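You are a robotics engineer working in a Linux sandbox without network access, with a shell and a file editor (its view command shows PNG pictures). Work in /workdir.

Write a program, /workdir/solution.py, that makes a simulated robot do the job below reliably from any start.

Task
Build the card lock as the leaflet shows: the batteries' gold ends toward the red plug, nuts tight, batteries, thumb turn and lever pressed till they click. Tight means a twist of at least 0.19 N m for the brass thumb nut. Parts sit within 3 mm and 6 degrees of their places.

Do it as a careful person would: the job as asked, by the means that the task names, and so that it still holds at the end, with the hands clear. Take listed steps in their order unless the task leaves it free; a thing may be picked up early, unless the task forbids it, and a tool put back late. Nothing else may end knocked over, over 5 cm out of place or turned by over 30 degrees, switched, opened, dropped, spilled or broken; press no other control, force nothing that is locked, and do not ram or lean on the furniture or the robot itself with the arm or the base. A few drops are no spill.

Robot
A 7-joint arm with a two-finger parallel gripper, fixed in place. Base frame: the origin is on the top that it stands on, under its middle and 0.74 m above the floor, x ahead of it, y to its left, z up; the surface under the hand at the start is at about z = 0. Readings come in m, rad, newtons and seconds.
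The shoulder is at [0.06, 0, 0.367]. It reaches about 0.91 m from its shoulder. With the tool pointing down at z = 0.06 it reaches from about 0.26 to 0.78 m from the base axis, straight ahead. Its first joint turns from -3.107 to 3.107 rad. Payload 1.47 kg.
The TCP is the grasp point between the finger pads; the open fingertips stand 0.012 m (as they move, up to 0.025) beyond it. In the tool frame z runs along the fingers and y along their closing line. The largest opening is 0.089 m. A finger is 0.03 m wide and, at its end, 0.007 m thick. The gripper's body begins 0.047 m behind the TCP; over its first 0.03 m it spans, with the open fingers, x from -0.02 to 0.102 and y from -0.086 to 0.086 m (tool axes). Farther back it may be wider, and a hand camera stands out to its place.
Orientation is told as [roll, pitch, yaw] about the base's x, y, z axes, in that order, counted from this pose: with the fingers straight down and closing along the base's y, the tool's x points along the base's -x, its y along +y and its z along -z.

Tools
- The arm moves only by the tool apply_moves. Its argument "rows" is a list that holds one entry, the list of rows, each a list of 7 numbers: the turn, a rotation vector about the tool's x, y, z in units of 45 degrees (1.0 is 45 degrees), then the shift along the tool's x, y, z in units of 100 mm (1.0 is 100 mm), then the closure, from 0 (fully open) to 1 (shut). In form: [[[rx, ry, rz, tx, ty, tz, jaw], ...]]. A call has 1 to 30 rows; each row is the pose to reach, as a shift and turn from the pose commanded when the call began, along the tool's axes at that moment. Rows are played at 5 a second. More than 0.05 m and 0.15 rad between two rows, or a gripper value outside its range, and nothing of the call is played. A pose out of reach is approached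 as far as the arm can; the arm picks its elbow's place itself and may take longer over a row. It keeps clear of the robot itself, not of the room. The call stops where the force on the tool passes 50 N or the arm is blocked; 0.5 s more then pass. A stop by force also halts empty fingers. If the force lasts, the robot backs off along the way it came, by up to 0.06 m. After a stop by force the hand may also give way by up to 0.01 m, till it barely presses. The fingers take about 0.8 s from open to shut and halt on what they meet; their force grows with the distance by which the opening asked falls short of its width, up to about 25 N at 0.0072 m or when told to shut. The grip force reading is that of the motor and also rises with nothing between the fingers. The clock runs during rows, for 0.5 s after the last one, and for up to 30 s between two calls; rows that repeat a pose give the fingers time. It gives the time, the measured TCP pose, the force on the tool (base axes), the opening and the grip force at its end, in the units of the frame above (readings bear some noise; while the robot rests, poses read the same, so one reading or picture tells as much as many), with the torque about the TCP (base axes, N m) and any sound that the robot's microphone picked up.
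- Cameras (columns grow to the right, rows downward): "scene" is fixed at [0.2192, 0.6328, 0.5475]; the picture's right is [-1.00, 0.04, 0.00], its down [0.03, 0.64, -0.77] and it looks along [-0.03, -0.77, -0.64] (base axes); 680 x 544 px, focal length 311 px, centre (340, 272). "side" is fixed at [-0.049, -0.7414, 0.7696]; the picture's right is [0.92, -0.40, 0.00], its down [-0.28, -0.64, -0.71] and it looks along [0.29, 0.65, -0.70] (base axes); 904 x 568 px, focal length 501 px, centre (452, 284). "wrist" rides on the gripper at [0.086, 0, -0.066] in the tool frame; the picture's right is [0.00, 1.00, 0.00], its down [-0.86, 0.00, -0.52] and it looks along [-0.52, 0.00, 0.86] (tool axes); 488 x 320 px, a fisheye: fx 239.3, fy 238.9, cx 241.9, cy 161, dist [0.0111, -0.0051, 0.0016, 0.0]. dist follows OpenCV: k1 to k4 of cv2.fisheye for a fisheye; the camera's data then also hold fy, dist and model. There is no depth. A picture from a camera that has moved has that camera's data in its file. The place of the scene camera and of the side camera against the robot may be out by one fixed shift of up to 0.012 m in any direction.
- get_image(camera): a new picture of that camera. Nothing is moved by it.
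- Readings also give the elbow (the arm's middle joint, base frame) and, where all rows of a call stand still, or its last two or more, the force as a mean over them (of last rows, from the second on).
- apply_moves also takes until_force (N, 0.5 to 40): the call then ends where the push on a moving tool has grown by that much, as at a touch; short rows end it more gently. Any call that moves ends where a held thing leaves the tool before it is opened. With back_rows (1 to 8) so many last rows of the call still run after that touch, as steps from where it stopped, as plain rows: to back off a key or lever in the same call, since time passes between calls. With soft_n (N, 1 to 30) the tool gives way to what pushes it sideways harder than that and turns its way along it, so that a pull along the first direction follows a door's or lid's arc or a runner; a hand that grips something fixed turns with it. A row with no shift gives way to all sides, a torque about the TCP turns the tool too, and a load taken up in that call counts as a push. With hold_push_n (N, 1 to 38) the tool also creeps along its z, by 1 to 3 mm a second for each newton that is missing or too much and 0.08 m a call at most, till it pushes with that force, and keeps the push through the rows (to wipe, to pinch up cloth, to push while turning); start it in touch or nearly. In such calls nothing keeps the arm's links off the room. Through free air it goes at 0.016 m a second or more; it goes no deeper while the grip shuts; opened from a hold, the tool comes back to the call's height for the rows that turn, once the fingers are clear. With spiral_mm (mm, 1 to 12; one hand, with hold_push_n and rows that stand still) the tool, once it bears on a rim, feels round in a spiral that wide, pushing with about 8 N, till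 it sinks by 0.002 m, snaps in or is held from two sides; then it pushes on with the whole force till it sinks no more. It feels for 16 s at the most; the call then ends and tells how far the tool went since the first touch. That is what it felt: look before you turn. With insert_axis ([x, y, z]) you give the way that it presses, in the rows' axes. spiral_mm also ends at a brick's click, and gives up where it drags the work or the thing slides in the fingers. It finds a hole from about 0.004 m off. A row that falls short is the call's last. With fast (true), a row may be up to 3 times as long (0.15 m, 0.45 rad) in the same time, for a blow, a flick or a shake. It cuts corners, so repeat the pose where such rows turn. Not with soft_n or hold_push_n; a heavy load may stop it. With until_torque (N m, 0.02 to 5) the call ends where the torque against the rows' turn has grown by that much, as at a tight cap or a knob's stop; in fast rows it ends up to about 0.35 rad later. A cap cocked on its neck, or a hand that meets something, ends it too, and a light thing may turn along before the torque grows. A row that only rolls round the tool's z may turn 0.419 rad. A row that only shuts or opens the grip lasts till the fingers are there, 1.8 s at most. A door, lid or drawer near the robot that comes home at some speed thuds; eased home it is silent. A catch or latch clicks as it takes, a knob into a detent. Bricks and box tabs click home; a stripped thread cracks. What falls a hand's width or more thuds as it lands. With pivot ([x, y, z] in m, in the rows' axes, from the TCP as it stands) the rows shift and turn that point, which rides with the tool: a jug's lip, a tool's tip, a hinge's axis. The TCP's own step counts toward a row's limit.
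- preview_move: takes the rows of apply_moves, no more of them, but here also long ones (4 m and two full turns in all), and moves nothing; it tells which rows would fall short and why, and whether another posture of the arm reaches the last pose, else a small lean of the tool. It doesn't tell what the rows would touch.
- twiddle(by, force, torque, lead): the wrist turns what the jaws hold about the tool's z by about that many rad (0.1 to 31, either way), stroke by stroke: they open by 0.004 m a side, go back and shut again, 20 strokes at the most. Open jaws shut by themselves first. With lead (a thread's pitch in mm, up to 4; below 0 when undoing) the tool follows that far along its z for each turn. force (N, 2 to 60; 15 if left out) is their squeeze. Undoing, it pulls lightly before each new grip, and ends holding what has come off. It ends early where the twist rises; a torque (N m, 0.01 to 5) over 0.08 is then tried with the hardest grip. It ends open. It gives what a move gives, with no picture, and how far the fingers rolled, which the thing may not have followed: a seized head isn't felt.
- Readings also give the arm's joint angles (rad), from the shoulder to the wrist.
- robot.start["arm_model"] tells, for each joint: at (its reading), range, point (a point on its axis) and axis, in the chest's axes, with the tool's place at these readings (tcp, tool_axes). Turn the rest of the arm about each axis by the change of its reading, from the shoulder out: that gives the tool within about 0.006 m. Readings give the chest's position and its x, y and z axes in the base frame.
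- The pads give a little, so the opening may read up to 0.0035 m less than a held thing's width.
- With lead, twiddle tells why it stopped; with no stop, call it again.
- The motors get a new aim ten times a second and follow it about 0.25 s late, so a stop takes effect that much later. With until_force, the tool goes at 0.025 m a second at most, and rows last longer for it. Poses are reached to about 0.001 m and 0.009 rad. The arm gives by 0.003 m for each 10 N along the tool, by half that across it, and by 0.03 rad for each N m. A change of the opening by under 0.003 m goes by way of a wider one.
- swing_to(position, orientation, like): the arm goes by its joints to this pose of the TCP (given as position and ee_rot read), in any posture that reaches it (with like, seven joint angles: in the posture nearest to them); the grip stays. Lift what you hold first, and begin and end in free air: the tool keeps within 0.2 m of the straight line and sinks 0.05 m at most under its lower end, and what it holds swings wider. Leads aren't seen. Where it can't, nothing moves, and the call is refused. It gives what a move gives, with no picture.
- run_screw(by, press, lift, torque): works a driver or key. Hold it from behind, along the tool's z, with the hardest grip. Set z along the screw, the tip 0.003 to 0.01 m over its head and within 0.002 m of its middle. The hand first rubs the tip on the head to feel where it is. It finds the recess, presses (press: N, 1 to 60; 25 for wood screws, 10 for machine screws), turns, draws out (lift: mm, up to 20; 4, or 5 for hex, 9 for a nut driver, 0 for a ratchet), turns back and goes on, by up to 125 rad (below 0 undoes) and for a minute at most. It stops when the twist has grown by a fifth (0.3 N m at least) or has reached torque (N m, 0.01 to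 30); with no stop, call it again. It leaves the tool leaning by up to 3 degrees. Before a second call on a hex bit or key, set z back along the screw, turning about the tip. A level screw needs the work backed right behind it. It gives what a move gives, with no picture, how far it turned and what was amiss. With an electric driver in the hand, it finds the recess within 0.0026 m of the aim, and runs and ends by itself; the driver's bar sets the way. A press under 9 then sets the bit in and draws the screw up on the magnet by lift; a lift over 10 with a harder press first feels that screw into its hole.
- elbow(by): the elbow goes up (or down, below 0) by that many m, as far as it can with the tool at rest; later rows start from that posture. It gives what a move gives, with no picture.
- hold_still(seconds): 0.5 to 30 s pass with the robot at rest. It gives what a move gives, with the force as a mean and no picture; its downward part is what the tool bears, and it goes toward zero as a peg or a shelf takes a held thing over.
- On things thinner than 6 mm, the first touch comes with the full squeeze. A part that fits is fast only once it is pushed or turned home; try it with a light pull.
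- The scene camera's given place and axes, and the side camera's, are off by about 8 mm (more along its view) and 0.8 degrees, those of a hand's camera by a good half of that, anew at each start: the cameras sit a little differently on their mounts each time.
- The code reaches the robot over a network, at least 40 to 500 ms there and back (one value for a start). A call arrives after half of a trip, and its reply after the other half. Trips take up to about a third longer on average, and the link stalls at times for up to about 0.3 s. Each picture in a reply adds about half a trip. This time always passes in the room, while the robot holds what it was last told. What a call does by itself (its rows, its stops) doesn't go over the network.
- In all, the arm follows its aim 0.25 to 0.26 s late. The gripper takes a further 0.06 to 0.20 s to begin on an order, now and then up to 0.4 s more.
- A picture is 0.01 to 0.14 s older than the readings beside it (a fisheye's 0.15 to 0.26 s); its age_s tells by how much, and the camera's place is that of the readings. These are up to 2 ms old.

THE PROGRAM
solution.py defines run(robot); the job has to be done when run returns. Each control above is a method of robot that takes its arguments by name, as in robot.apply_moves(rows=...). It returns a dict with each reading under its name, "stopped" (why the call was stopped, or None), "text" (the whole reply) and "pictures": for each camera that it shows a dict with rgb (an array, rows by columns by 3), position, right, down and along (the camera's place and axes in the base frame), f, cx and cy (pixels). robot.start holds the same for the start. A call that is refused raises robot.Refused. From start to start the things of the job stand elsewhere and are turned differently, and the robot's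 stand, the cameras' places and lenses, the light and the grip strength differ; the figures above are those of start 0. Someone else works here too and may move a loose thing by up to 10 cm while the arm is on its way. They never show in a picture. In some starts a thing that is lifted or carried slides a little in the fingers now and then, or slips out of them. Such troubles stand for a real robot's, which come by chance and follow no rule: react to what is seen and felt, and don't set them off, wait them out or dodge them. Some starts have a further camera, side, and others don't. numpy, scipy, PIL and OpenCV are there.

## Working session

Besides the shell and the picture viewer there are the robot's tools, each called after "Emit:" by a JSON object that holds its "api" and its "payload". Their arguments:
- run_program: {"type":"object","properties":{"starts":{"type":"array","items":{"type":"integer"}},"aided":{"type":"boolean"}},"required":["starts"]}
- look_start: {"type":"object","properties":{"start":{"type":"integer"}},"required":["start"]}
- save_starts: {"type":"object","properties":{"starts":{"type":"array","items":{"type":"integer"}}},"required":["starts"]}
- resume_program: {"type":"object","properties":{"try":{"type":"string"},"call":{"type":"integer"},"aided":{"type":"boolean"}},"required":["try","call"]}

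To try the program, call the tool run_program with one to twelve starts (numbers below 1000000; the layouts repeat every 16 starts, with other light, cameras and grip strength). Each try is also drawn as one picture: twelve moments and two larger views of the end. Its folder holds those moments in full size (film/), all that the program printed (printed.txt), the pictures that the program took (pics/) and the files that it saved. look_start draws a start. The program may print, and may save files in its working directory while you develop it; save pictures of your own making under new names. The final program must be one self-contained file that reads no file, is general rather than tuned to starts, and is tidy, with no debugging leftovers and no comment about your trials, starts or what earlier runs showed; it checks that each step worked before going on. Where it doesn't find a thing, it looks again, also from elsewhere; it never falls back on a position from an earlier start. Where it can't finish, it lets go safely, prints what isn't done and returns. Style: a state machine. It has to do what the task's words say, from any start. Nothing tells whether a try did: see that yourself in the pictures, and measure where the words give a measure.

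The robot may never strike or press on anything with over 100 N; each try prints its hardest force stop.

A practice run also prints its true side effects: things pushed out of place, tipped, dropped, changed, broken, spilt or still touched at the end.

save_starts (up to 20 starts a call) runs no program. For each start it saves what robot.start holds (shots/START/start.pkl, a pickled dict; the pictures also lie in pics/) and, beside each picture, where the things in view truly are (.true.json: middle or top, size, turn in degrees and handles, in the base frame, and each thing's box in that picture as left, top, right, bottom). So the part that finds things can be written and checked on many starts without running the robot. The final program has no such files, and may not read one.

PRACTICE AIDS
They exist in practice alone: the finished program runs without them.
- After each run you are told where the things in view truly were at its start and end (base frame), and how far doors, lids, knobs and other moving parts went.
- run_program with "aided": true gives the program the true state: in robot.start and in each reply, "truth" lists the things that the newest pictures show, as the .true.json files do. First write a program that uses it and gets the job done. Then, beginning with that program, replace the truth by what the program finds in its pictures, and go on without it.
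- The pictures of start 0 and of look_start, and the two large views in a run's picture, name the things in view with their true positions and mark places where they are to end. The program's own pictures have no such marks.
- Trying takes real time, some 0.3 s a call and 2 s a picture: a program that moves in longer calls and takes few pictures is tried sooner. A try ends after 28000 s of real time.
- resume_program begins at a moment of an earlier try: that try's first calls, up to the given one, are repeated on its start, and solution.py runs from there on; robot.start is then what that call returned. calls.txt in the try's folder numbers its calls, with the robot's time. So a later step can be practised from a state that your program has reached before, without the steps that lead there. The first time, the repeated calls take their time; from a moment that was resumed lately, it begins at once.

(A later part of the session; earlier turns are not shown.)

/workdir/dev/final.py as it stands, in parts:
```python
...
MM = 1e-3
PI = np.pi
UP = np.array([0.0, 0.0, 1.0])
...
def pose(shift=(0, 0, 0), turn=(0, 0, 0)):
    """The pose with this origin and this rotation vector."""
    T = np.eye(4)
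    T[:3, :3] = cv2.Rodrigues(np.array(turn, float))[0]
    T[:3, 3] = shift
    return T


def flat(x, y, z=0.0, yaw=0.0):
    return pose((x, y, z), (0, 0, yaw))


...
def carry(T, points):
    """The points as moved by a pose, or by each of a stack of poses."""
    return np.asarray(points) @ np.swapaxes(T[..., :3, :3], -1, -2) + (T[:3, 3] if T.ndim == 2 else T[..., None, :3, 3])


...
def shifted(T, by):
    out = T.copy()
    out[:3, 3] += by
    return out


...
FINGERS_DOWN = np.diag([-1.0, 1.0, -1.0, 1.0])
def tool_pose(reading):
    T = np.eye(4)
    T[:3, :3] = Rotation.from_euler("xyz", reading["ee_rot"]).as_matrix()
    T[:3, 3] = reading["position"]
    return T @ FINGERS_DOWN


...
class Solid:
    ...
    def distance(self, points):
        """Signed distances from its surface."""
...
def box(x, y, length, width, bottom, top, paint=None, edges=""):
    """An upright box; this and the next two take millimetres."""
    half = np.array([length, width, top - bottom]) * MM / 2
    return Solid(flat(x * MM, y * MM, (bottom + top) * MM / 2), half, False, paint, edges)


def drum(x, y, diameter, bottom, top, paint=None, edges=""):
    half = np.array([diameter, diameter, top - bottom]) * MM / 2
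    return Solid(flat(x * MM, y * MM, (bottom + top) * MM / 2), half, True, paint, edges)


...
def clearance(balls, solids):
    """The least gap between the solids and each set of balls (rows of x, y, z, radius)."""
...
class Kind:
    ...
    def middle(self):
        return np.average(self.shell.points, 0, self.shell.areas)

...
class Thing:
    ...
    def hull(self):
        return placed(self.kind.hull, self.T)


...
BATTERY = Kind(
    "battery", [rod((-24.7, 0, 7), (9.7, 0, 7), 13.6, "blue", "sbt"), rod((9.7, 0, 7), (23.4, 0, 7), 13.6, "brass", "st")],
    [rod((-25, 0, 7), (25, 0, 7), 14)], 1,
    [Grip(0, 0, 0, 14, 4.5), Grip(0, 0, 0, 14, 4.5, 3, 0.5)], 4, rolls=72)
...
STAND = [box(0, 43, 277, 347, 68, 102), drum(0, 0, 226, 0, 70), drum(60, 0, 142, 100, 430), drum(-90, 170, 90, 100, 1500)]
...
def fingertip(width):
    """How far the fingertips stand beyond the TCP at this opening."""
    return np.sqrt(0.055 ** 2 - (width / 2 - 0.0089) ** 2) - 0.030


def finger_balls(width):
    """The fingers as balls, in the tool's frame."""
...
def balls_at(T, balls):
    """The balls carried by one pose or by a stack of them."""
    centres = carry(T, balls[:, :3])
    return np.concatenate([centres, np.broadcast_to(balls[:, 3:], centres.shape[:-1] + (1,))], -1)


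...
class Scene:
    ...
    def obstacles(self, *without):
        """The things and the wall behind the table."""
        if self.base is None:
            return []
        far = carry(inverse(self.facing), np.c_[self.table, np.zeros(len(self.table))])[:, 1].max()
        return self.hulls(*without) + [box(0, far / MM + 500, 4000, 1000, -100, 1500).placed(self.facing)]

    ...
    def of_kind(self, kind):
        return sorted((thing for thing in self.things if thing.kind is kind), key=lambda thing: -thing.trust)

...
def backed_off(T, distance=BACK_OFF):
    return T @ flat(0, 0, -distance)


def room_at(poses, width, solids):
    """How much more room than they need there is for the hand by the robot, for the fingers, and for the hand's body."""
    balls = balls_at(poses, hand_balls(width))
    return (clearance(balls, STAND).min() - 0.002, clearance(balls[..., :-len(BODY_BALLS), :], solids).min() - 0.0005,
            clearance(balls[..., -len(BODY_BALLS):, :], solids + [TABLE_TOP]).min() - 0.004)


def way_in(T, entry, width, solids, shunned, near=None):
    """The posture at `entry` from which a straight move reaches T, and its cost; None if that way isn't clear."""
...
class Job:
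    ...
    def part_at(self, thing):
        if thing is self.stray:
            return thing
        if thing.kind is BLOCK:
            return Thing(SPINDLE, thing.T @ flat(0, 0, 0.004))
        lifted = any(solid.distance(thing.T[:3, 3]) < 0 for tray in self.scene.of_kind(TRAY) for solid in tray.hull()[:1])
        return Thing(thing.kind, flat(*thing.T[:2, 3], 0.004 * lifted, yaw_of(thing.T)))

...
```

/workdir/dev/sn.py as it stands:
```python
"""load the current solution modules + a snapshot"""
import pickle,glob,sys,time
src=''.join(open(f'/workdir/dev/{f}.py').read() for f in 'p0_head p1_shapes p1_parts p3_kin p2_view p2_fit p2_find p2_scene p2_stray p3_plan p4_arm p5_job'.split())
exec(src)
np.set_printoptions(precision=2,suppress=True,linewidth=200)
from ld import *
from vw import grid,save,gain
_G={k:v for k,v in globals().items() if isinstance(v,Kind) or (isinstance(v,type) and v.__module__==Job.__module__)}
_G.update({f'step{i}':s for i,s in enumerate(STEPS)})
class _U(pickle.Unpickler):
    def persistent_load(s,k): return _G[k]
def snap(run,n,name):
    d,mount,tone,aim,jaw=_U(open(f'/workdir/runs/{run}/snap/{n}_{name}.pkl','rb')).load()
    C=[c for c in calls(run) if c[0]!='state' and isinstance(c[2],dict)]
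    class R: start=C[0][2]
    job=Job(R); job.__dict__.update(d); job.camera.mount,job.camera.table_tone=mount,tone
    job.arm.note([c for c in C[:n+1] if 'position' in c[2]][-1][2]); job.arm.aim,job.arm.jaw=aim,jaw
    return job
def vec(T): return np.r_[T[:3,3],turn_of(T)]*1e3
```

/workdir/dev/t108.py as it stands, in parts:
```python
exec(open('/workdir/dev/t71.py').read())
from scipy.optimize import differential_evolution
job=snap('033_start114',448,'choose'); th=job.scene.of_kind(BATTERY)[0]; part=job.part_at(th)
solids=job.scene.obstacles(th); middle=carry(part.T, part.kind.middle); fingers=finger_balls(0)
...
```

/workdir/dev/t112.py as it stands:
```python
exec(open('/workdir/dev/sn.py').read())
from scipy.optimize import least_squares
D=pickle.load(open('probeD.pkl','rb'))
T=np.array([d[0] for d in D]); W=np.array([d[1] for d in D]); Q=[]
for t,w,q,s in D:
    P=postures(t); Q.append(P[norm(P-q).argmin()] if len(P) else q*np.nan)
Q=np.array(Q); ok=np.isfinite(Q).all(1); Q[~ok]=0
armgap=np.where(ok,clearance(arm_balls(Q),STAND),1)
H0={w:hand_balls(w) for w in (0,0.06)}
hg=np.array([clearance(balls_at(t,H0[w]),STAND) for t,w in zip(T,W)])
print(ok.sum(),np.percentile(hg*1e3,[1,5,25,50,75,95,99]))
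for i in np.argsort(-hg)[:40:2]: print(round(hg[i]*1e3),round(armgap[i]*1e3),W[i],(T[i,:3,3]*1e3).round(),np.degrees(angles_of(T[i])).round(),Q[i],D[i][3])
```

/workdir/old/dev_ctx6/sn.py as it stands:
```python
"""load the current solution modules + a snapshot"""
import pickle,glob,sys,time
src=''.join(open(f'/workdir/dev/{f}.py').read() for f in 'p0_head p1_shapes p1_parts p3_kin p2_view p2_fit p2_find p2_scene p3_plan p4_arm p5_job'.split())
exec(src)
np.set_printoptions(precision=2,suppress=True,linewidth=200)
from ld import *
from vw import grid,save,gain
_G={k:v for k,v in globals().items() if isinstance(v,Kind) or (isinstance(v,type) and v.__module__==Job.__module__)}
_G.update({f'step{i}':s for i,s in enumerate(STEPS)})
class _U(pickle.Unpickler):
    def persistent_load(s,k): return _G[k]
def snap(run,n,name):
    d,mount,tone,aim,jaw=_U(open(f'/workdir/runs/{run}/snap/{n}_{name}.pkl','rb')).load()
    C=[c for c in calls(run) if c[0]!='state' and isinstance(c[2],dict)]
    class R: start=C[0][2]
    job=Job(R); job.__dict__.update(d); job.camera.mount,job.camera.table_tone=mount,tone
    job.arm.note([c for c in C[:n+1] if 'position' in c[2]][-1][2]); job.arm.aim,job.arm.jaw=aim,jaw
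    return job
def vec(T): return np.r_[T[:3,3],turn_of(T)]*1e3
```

```bash
cd /workdir/dev; cat >> t112.py <<'E'
keep=np.array([d[3]<0.095 for d in D])&~((abs(Q[:,1])>0.8)&(Q[:,3]>2.85)&(abs(Q[:,2])>1.7)); print(keep.sum(),np.percentile(hg[keep]*1e3,[1,5,25,50,75,95,99]))
T,W,Q=T[keep],W[keep],Q[keep]
names='b1x b1y b1z b1r b2x b2y b2z b2r cx cz cr c2x c2z c2r kx kr ky sy sz sr nx nz nr n2z px pz col colx lx lr'.split()
p0=np.array([0,20,-70,20, 0,18,-107,36, 93,-79,25, 65,-108,15, 4,16,26, 46,-145,38, -48,-120,25,-145, 138.5,102,71,60, 6,9.])
def model(p,w):
    b1x,b1y,b1z,b1r,b2x,b2y,b2z,b2r,cx,cz,cr,c2x,c2z,c2r,kx,kr,ky,sy,sz,sr,nx,nz,nr,n2z,px,pz,col,colx,lx,lr=p
    pad,tip=w/2/MM,fingertip(w)/MM
    rows = [(x, pad + 3.5, tip - back, 3.5) for x in (-13, 13) for back in (3.5, 12)]
    rows += [(x, pad + 6, tip - back, 6) for x in (-10, 10) for back in (22, 32)]
    rows += [(x, pad + 10, tip - 46, 10) for x in (-6, 6)] + [(x, pad + ky, tip - 61, kr) for x in (-kx, kx)]
    bulge = np.arcsin((pad - 8.9) / 55) + 0.33
    rows += [(0, (pad + 26 + 35) / 2, (tip - 61 - 91) / 2, 20)] + [(x, 35 + 51 * np.sin(bulge), 51 * np.cos(bulge) - 91, lr) for x in (-lx, lx)]
    rows += [(b1x,b1y,b1z,b1r),(b2x,b2y,b2z,b2r),(0,sy,sz,sr),(0,0,-140,45),(0,0,-180,45),(0,0,-225,50),(nx,0,nz,nr),(nx,0,n2z,nr),(cx,0,cz,cr),(c2x,0,c2z,c2r)]
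    return np.vstack([rows,np.array(rows)*[1,-1,1,1]])*MM,[box(0,43,2*px,347,68,pz),STAND[1],drum(colx,0,2*col,100,430)]
def res(p,full=False):
    out=np.zeros(len(T)); who=np.zeros((len(T),2),int)
    for w in (0,0.06):
        H,S=model(p,w); B=balls_at(T[W==w],H); G=np.stack([s.distance(B[...,:3])-B[...,3] for s in S],1); out[W==w]=G.min((1,2))*1e3
        who[W==w]=np.array(np.unravel_index(G.reshape(len(G),-1).argmin(1),G.shape[1:])).T%(3,len(H)//2)
    return (out,who) if full else np.r_[out,(p-p0)*0.15]
r=least_squares(res,p0,loss='soft_l1',f_scale=1.0,diff_step=None,x_scale=1,max_nfev=40)
print({n:(a,round(b,1)) for n,a,b in zip(names,p0.tolist(),r.x.tolist()) if abs(a-b)>0.5}); o,who=res(r.x,True); print(np.percentile(o,[1,5,25,50,75,95,99]))
for k in np.unique(who,axis=0):
    g=o[(who==k).all(1)]
    if len(g)>4: print(k,(model(r.x,0)[0][k[1]]*1e3).round(),len(g),np.percentile(g,[0,10,50,90,100]).round(1))
T,W=np.array([tool_pose({'position':[.158,-.0573,.0497],'ee_rot':np.radians([-.11,-17.02,178.19])})]*2),np.array([0,0.06]); print(res(r.x,True))
E
timeout 500 python3 t112.py | tail -n +22
```

```text
493 [-13.88  -7.75  -3.64  -1.     0.77   6.97  12.58]
{'b1x': (0.0, 4.8), 'b1y': (20.0, 25.2), 'b1z': (-70.0, -60.8), 'b1r': (20.0, 28.8), 'b2x': (0.0, -8.3), 'b2y': (18.0, 13.5), 'b2z': (-107.0, -102.9), 'b2r': (36.0, 40.1), 'cx': (93.0, 91.3), 'cz': (-79.0, -83.4), 'cr': (25.0, 19.5), 'kx': (4.0, 3.0), 'kr': (16.0, 10.1), 'ky': (26.0, 25.1), 'sy': (46.0, 29.0), 'sr': (38.0, 24.3), 'nx': (-48.0, -37.3), 'nz': (-120.0, -91.9), 'nr': (25.0, 25.6), 'n2z': (-145.0, -111.4), 'pz': (102.0, 98.9), 'colx': (60.0, 69.4), 'lx': (6.0, 2.1), 'lr': (9.0, 9.5)}
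[-4.14 -2.59 -0.83  0.03  0.76  2.95  4.1 ]
[0 4] [-10.   6.   2.   6.] 10 [-0.7 -0.4  0.8  1.3  1.5]
[0 5] [-10.   6.  -8.   6.] 11 [-1.9 -1.6 -0.3  0.8  4.1]
[0 8] [ -6.  10. -22.  10.] 33 [-2.2 -1.2  0.2  1.8  2.5]
[ 0 10] [ -3.  25. -37.  10.] 25 [-1.3 -1.   0.   0.7  1.3]
[ 0 11] [  3.  25. -37.  10.] 9 [-1.5 -1.3  0.3  1.   1.1]
[ 0 13] [ -2.  44. -41.  10.] 143 [-4.  -1.2  0.   1.1 13.3]
[ 0 14] [  2.  44. -41.  10.] 42 [-2.9 -1.  -0.1  1.1  3.5]
[ 0 15] [  5.  25. -61.  29.] 72 [-4.1 -2.   0.   2.1  4.7]
[ 0 16] [  -8.   14. -103.   40.] 7 [-2.2 -1.7  0.2  3.3  3.4]
[ 0 21] [-37.   0. -92.  26.] 16 [-4.6 -3.9 -0.2  1.3  3.4]
[ 2 13] [ -2.  44. -41.  10.] 15 [-3.1 -2.1  0.2  2.5  3.3]
[ 2 14] [  2.  44. -41.  10.] 7 [-3.4 -1.7  0.6  2.2  2.6]
[ 2 16] [  -8.   14. -103.   40.] 7 [-1.7 -1.4  0.   0.7  0.8]
[ 2 20] [   0.    0. -225.   50.] 7 [-17.2 -12.2  -3.1  -0.3   0.4]
[ 2 21] [-37.   0. -92.  26.] 32 [-2.6 -1.6  0.5  3.5  4.4]
[ 2 23] [ 91.   0. -83.  19.] 40 [-3.9 -2.1  0.1  2.4  4.6]
(array([1.3, 1.3]), array([[ 2, 21],
       [ 2, 21]]))
```

```bash
cd /workdir/dev; cat > t113.py <<'E'
exec(open('/workdir/dev/t71.py').read())
from scipy.optimize import differential_evolution
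job=snap('033_start114',448,'choose'); th=job.scene.of_kind(BATTERY)[0]; part=job.part_at(th)
solids=job.scene.obstacles(th); middle=carry(part.T, part.kind.middle); fingers=finger_balls(0)
src=open('t112.py').read(); exec(src[src.index('names='):src.index('def res')])
p=p0.copy()
for k,v in {'b1x': (0.0, 4.8), 'b1y': (20.0, 25.2), 'b1z': (-70.0, -60.8), 'b1r': (20.0, 28.8), 'b2x': (0.0, -8.3), 'b2y': (18.0, 13.5), 'b2z': (-107.0, -102.9), 'b2r': (36.0, 40.1), 'cx': (93.0, 91.3), 'cz': (-79.0, -83.4), 'cr': (25.0, 19.5), 'kx': (4.0, 3.0), 'kr': (16.0, 10.1), 'ky': (26.0, 25.1), 'sy': (46.0, 29.0), 'sr': (38.0, 24.3), 'nx': (-48.0, -37.3), 'nz': (-120.0, -91.9), 'nr': (25.0, 25.6), 'n2z': (-145.0, -111.4), 'pz': (102.0, 98.9), 'colx': (60.0, 69.4), 'lx': (6.0, 2.1), 'lr': (9.0, 9.5)}.items(): p[names.index(k)]=v[1]
H,S=model(p,0)
def rooms(P): return np.array([clearance(balls_at(P,H),S).min(),*room_at(P,0,solids)[1:]])
def mk(p,heading):
    yaw,rx,ry,aside,back,h=p
    T=flat(*middle[:2],0,heading)@flat(-back,aside,0,yaw)@pose(turn=(rx,ry,0))@FINGERS_DOWN@flat(0,0,-fingertip(0))
    return shifted(T,UP*(h-(carry(T,fingers[:,:3])[:,2]-fingers[:,3]).min()))
for hd,L,yr in ((270,0.12,(-PI,0)),(270,0.12,(0,PI)),(90,0.06,(-PI,0)),(90,0.06,(0,PI))):
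    heading=np.radians(hd); path=L*np.array([np.cos(heading),np.sin(heading),0])
    def f(p):
        T=mk(p,heading)
        way=np.array([backed_off(T,b) for b in (0,0.012,0.03,0.06)])
        r1=rooms(np.array([shifted(T,s*path) for s in np.linspace(0,1,6)]+list(way))).min()
        r2=clearance(balls_at(way,fingers).reshape(-1,4),part.hull())-0.001
        return -min(r1,r2)
    r=differential_evolution(f,[yr,(-1.1,1.1),(-1.1,1.1),(-0.015,0.015),(0.02,0.05),(0.002,0.008)],maxiter=45,popsize=10,seed=0,polish=False)
    T=mk(r.x,heading)
    print(hd,-r.fun*1e3,np.degrees(r.x[:3]),r.x[3:]*1e3,T[:3,3]*1e3,T[:3,2],T[:3,0],rooms(np.array([shifted(T,s*path) for s in np.linspace(0,1,6)]))*1e3, way_in(T,backed_off(T),0,solids,[])[1])
E
timeout 570 python3 t113.py
```

```text
270 -0.2437054109847357 [-82.97 -17.39 -11.72] [-1.27 29.3   7.97] [155.61 -34.25  34.51] [-0.23  0.27 -0.93] [ 0.97  0.15 -0.2 ] [-0.06 -0.24  0.13] inf
270 -1.2233719599585962 [111.7   14.1   24.16] [-12.62  21.63   7.81] [149.82 -37.06  35.75] [-0.46  0.07 -0.88] [-0.83 -0.38  0.41] [-1.22 -1.08  1.32] inf
90 0.15606967426710613 [-102.47   16.54   35.36] [14.7  49.58  7.71] [ 148.6  -115.88   35.69] [-0.5   0.38 -0.78] [-0.82  0.09  0.57] [0.41 0.16 3.94] 1.5380874453252287
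90 2.255878607683625 [ 93.53 -13.4  -10.17] [ 1.34 48.73  7.95] [ 154.41 -111.04   34.42] [-0.19  0.22 -0.96] [ 0.98  0.08 -0.17] [2.31 2.61 2.38] inf
```

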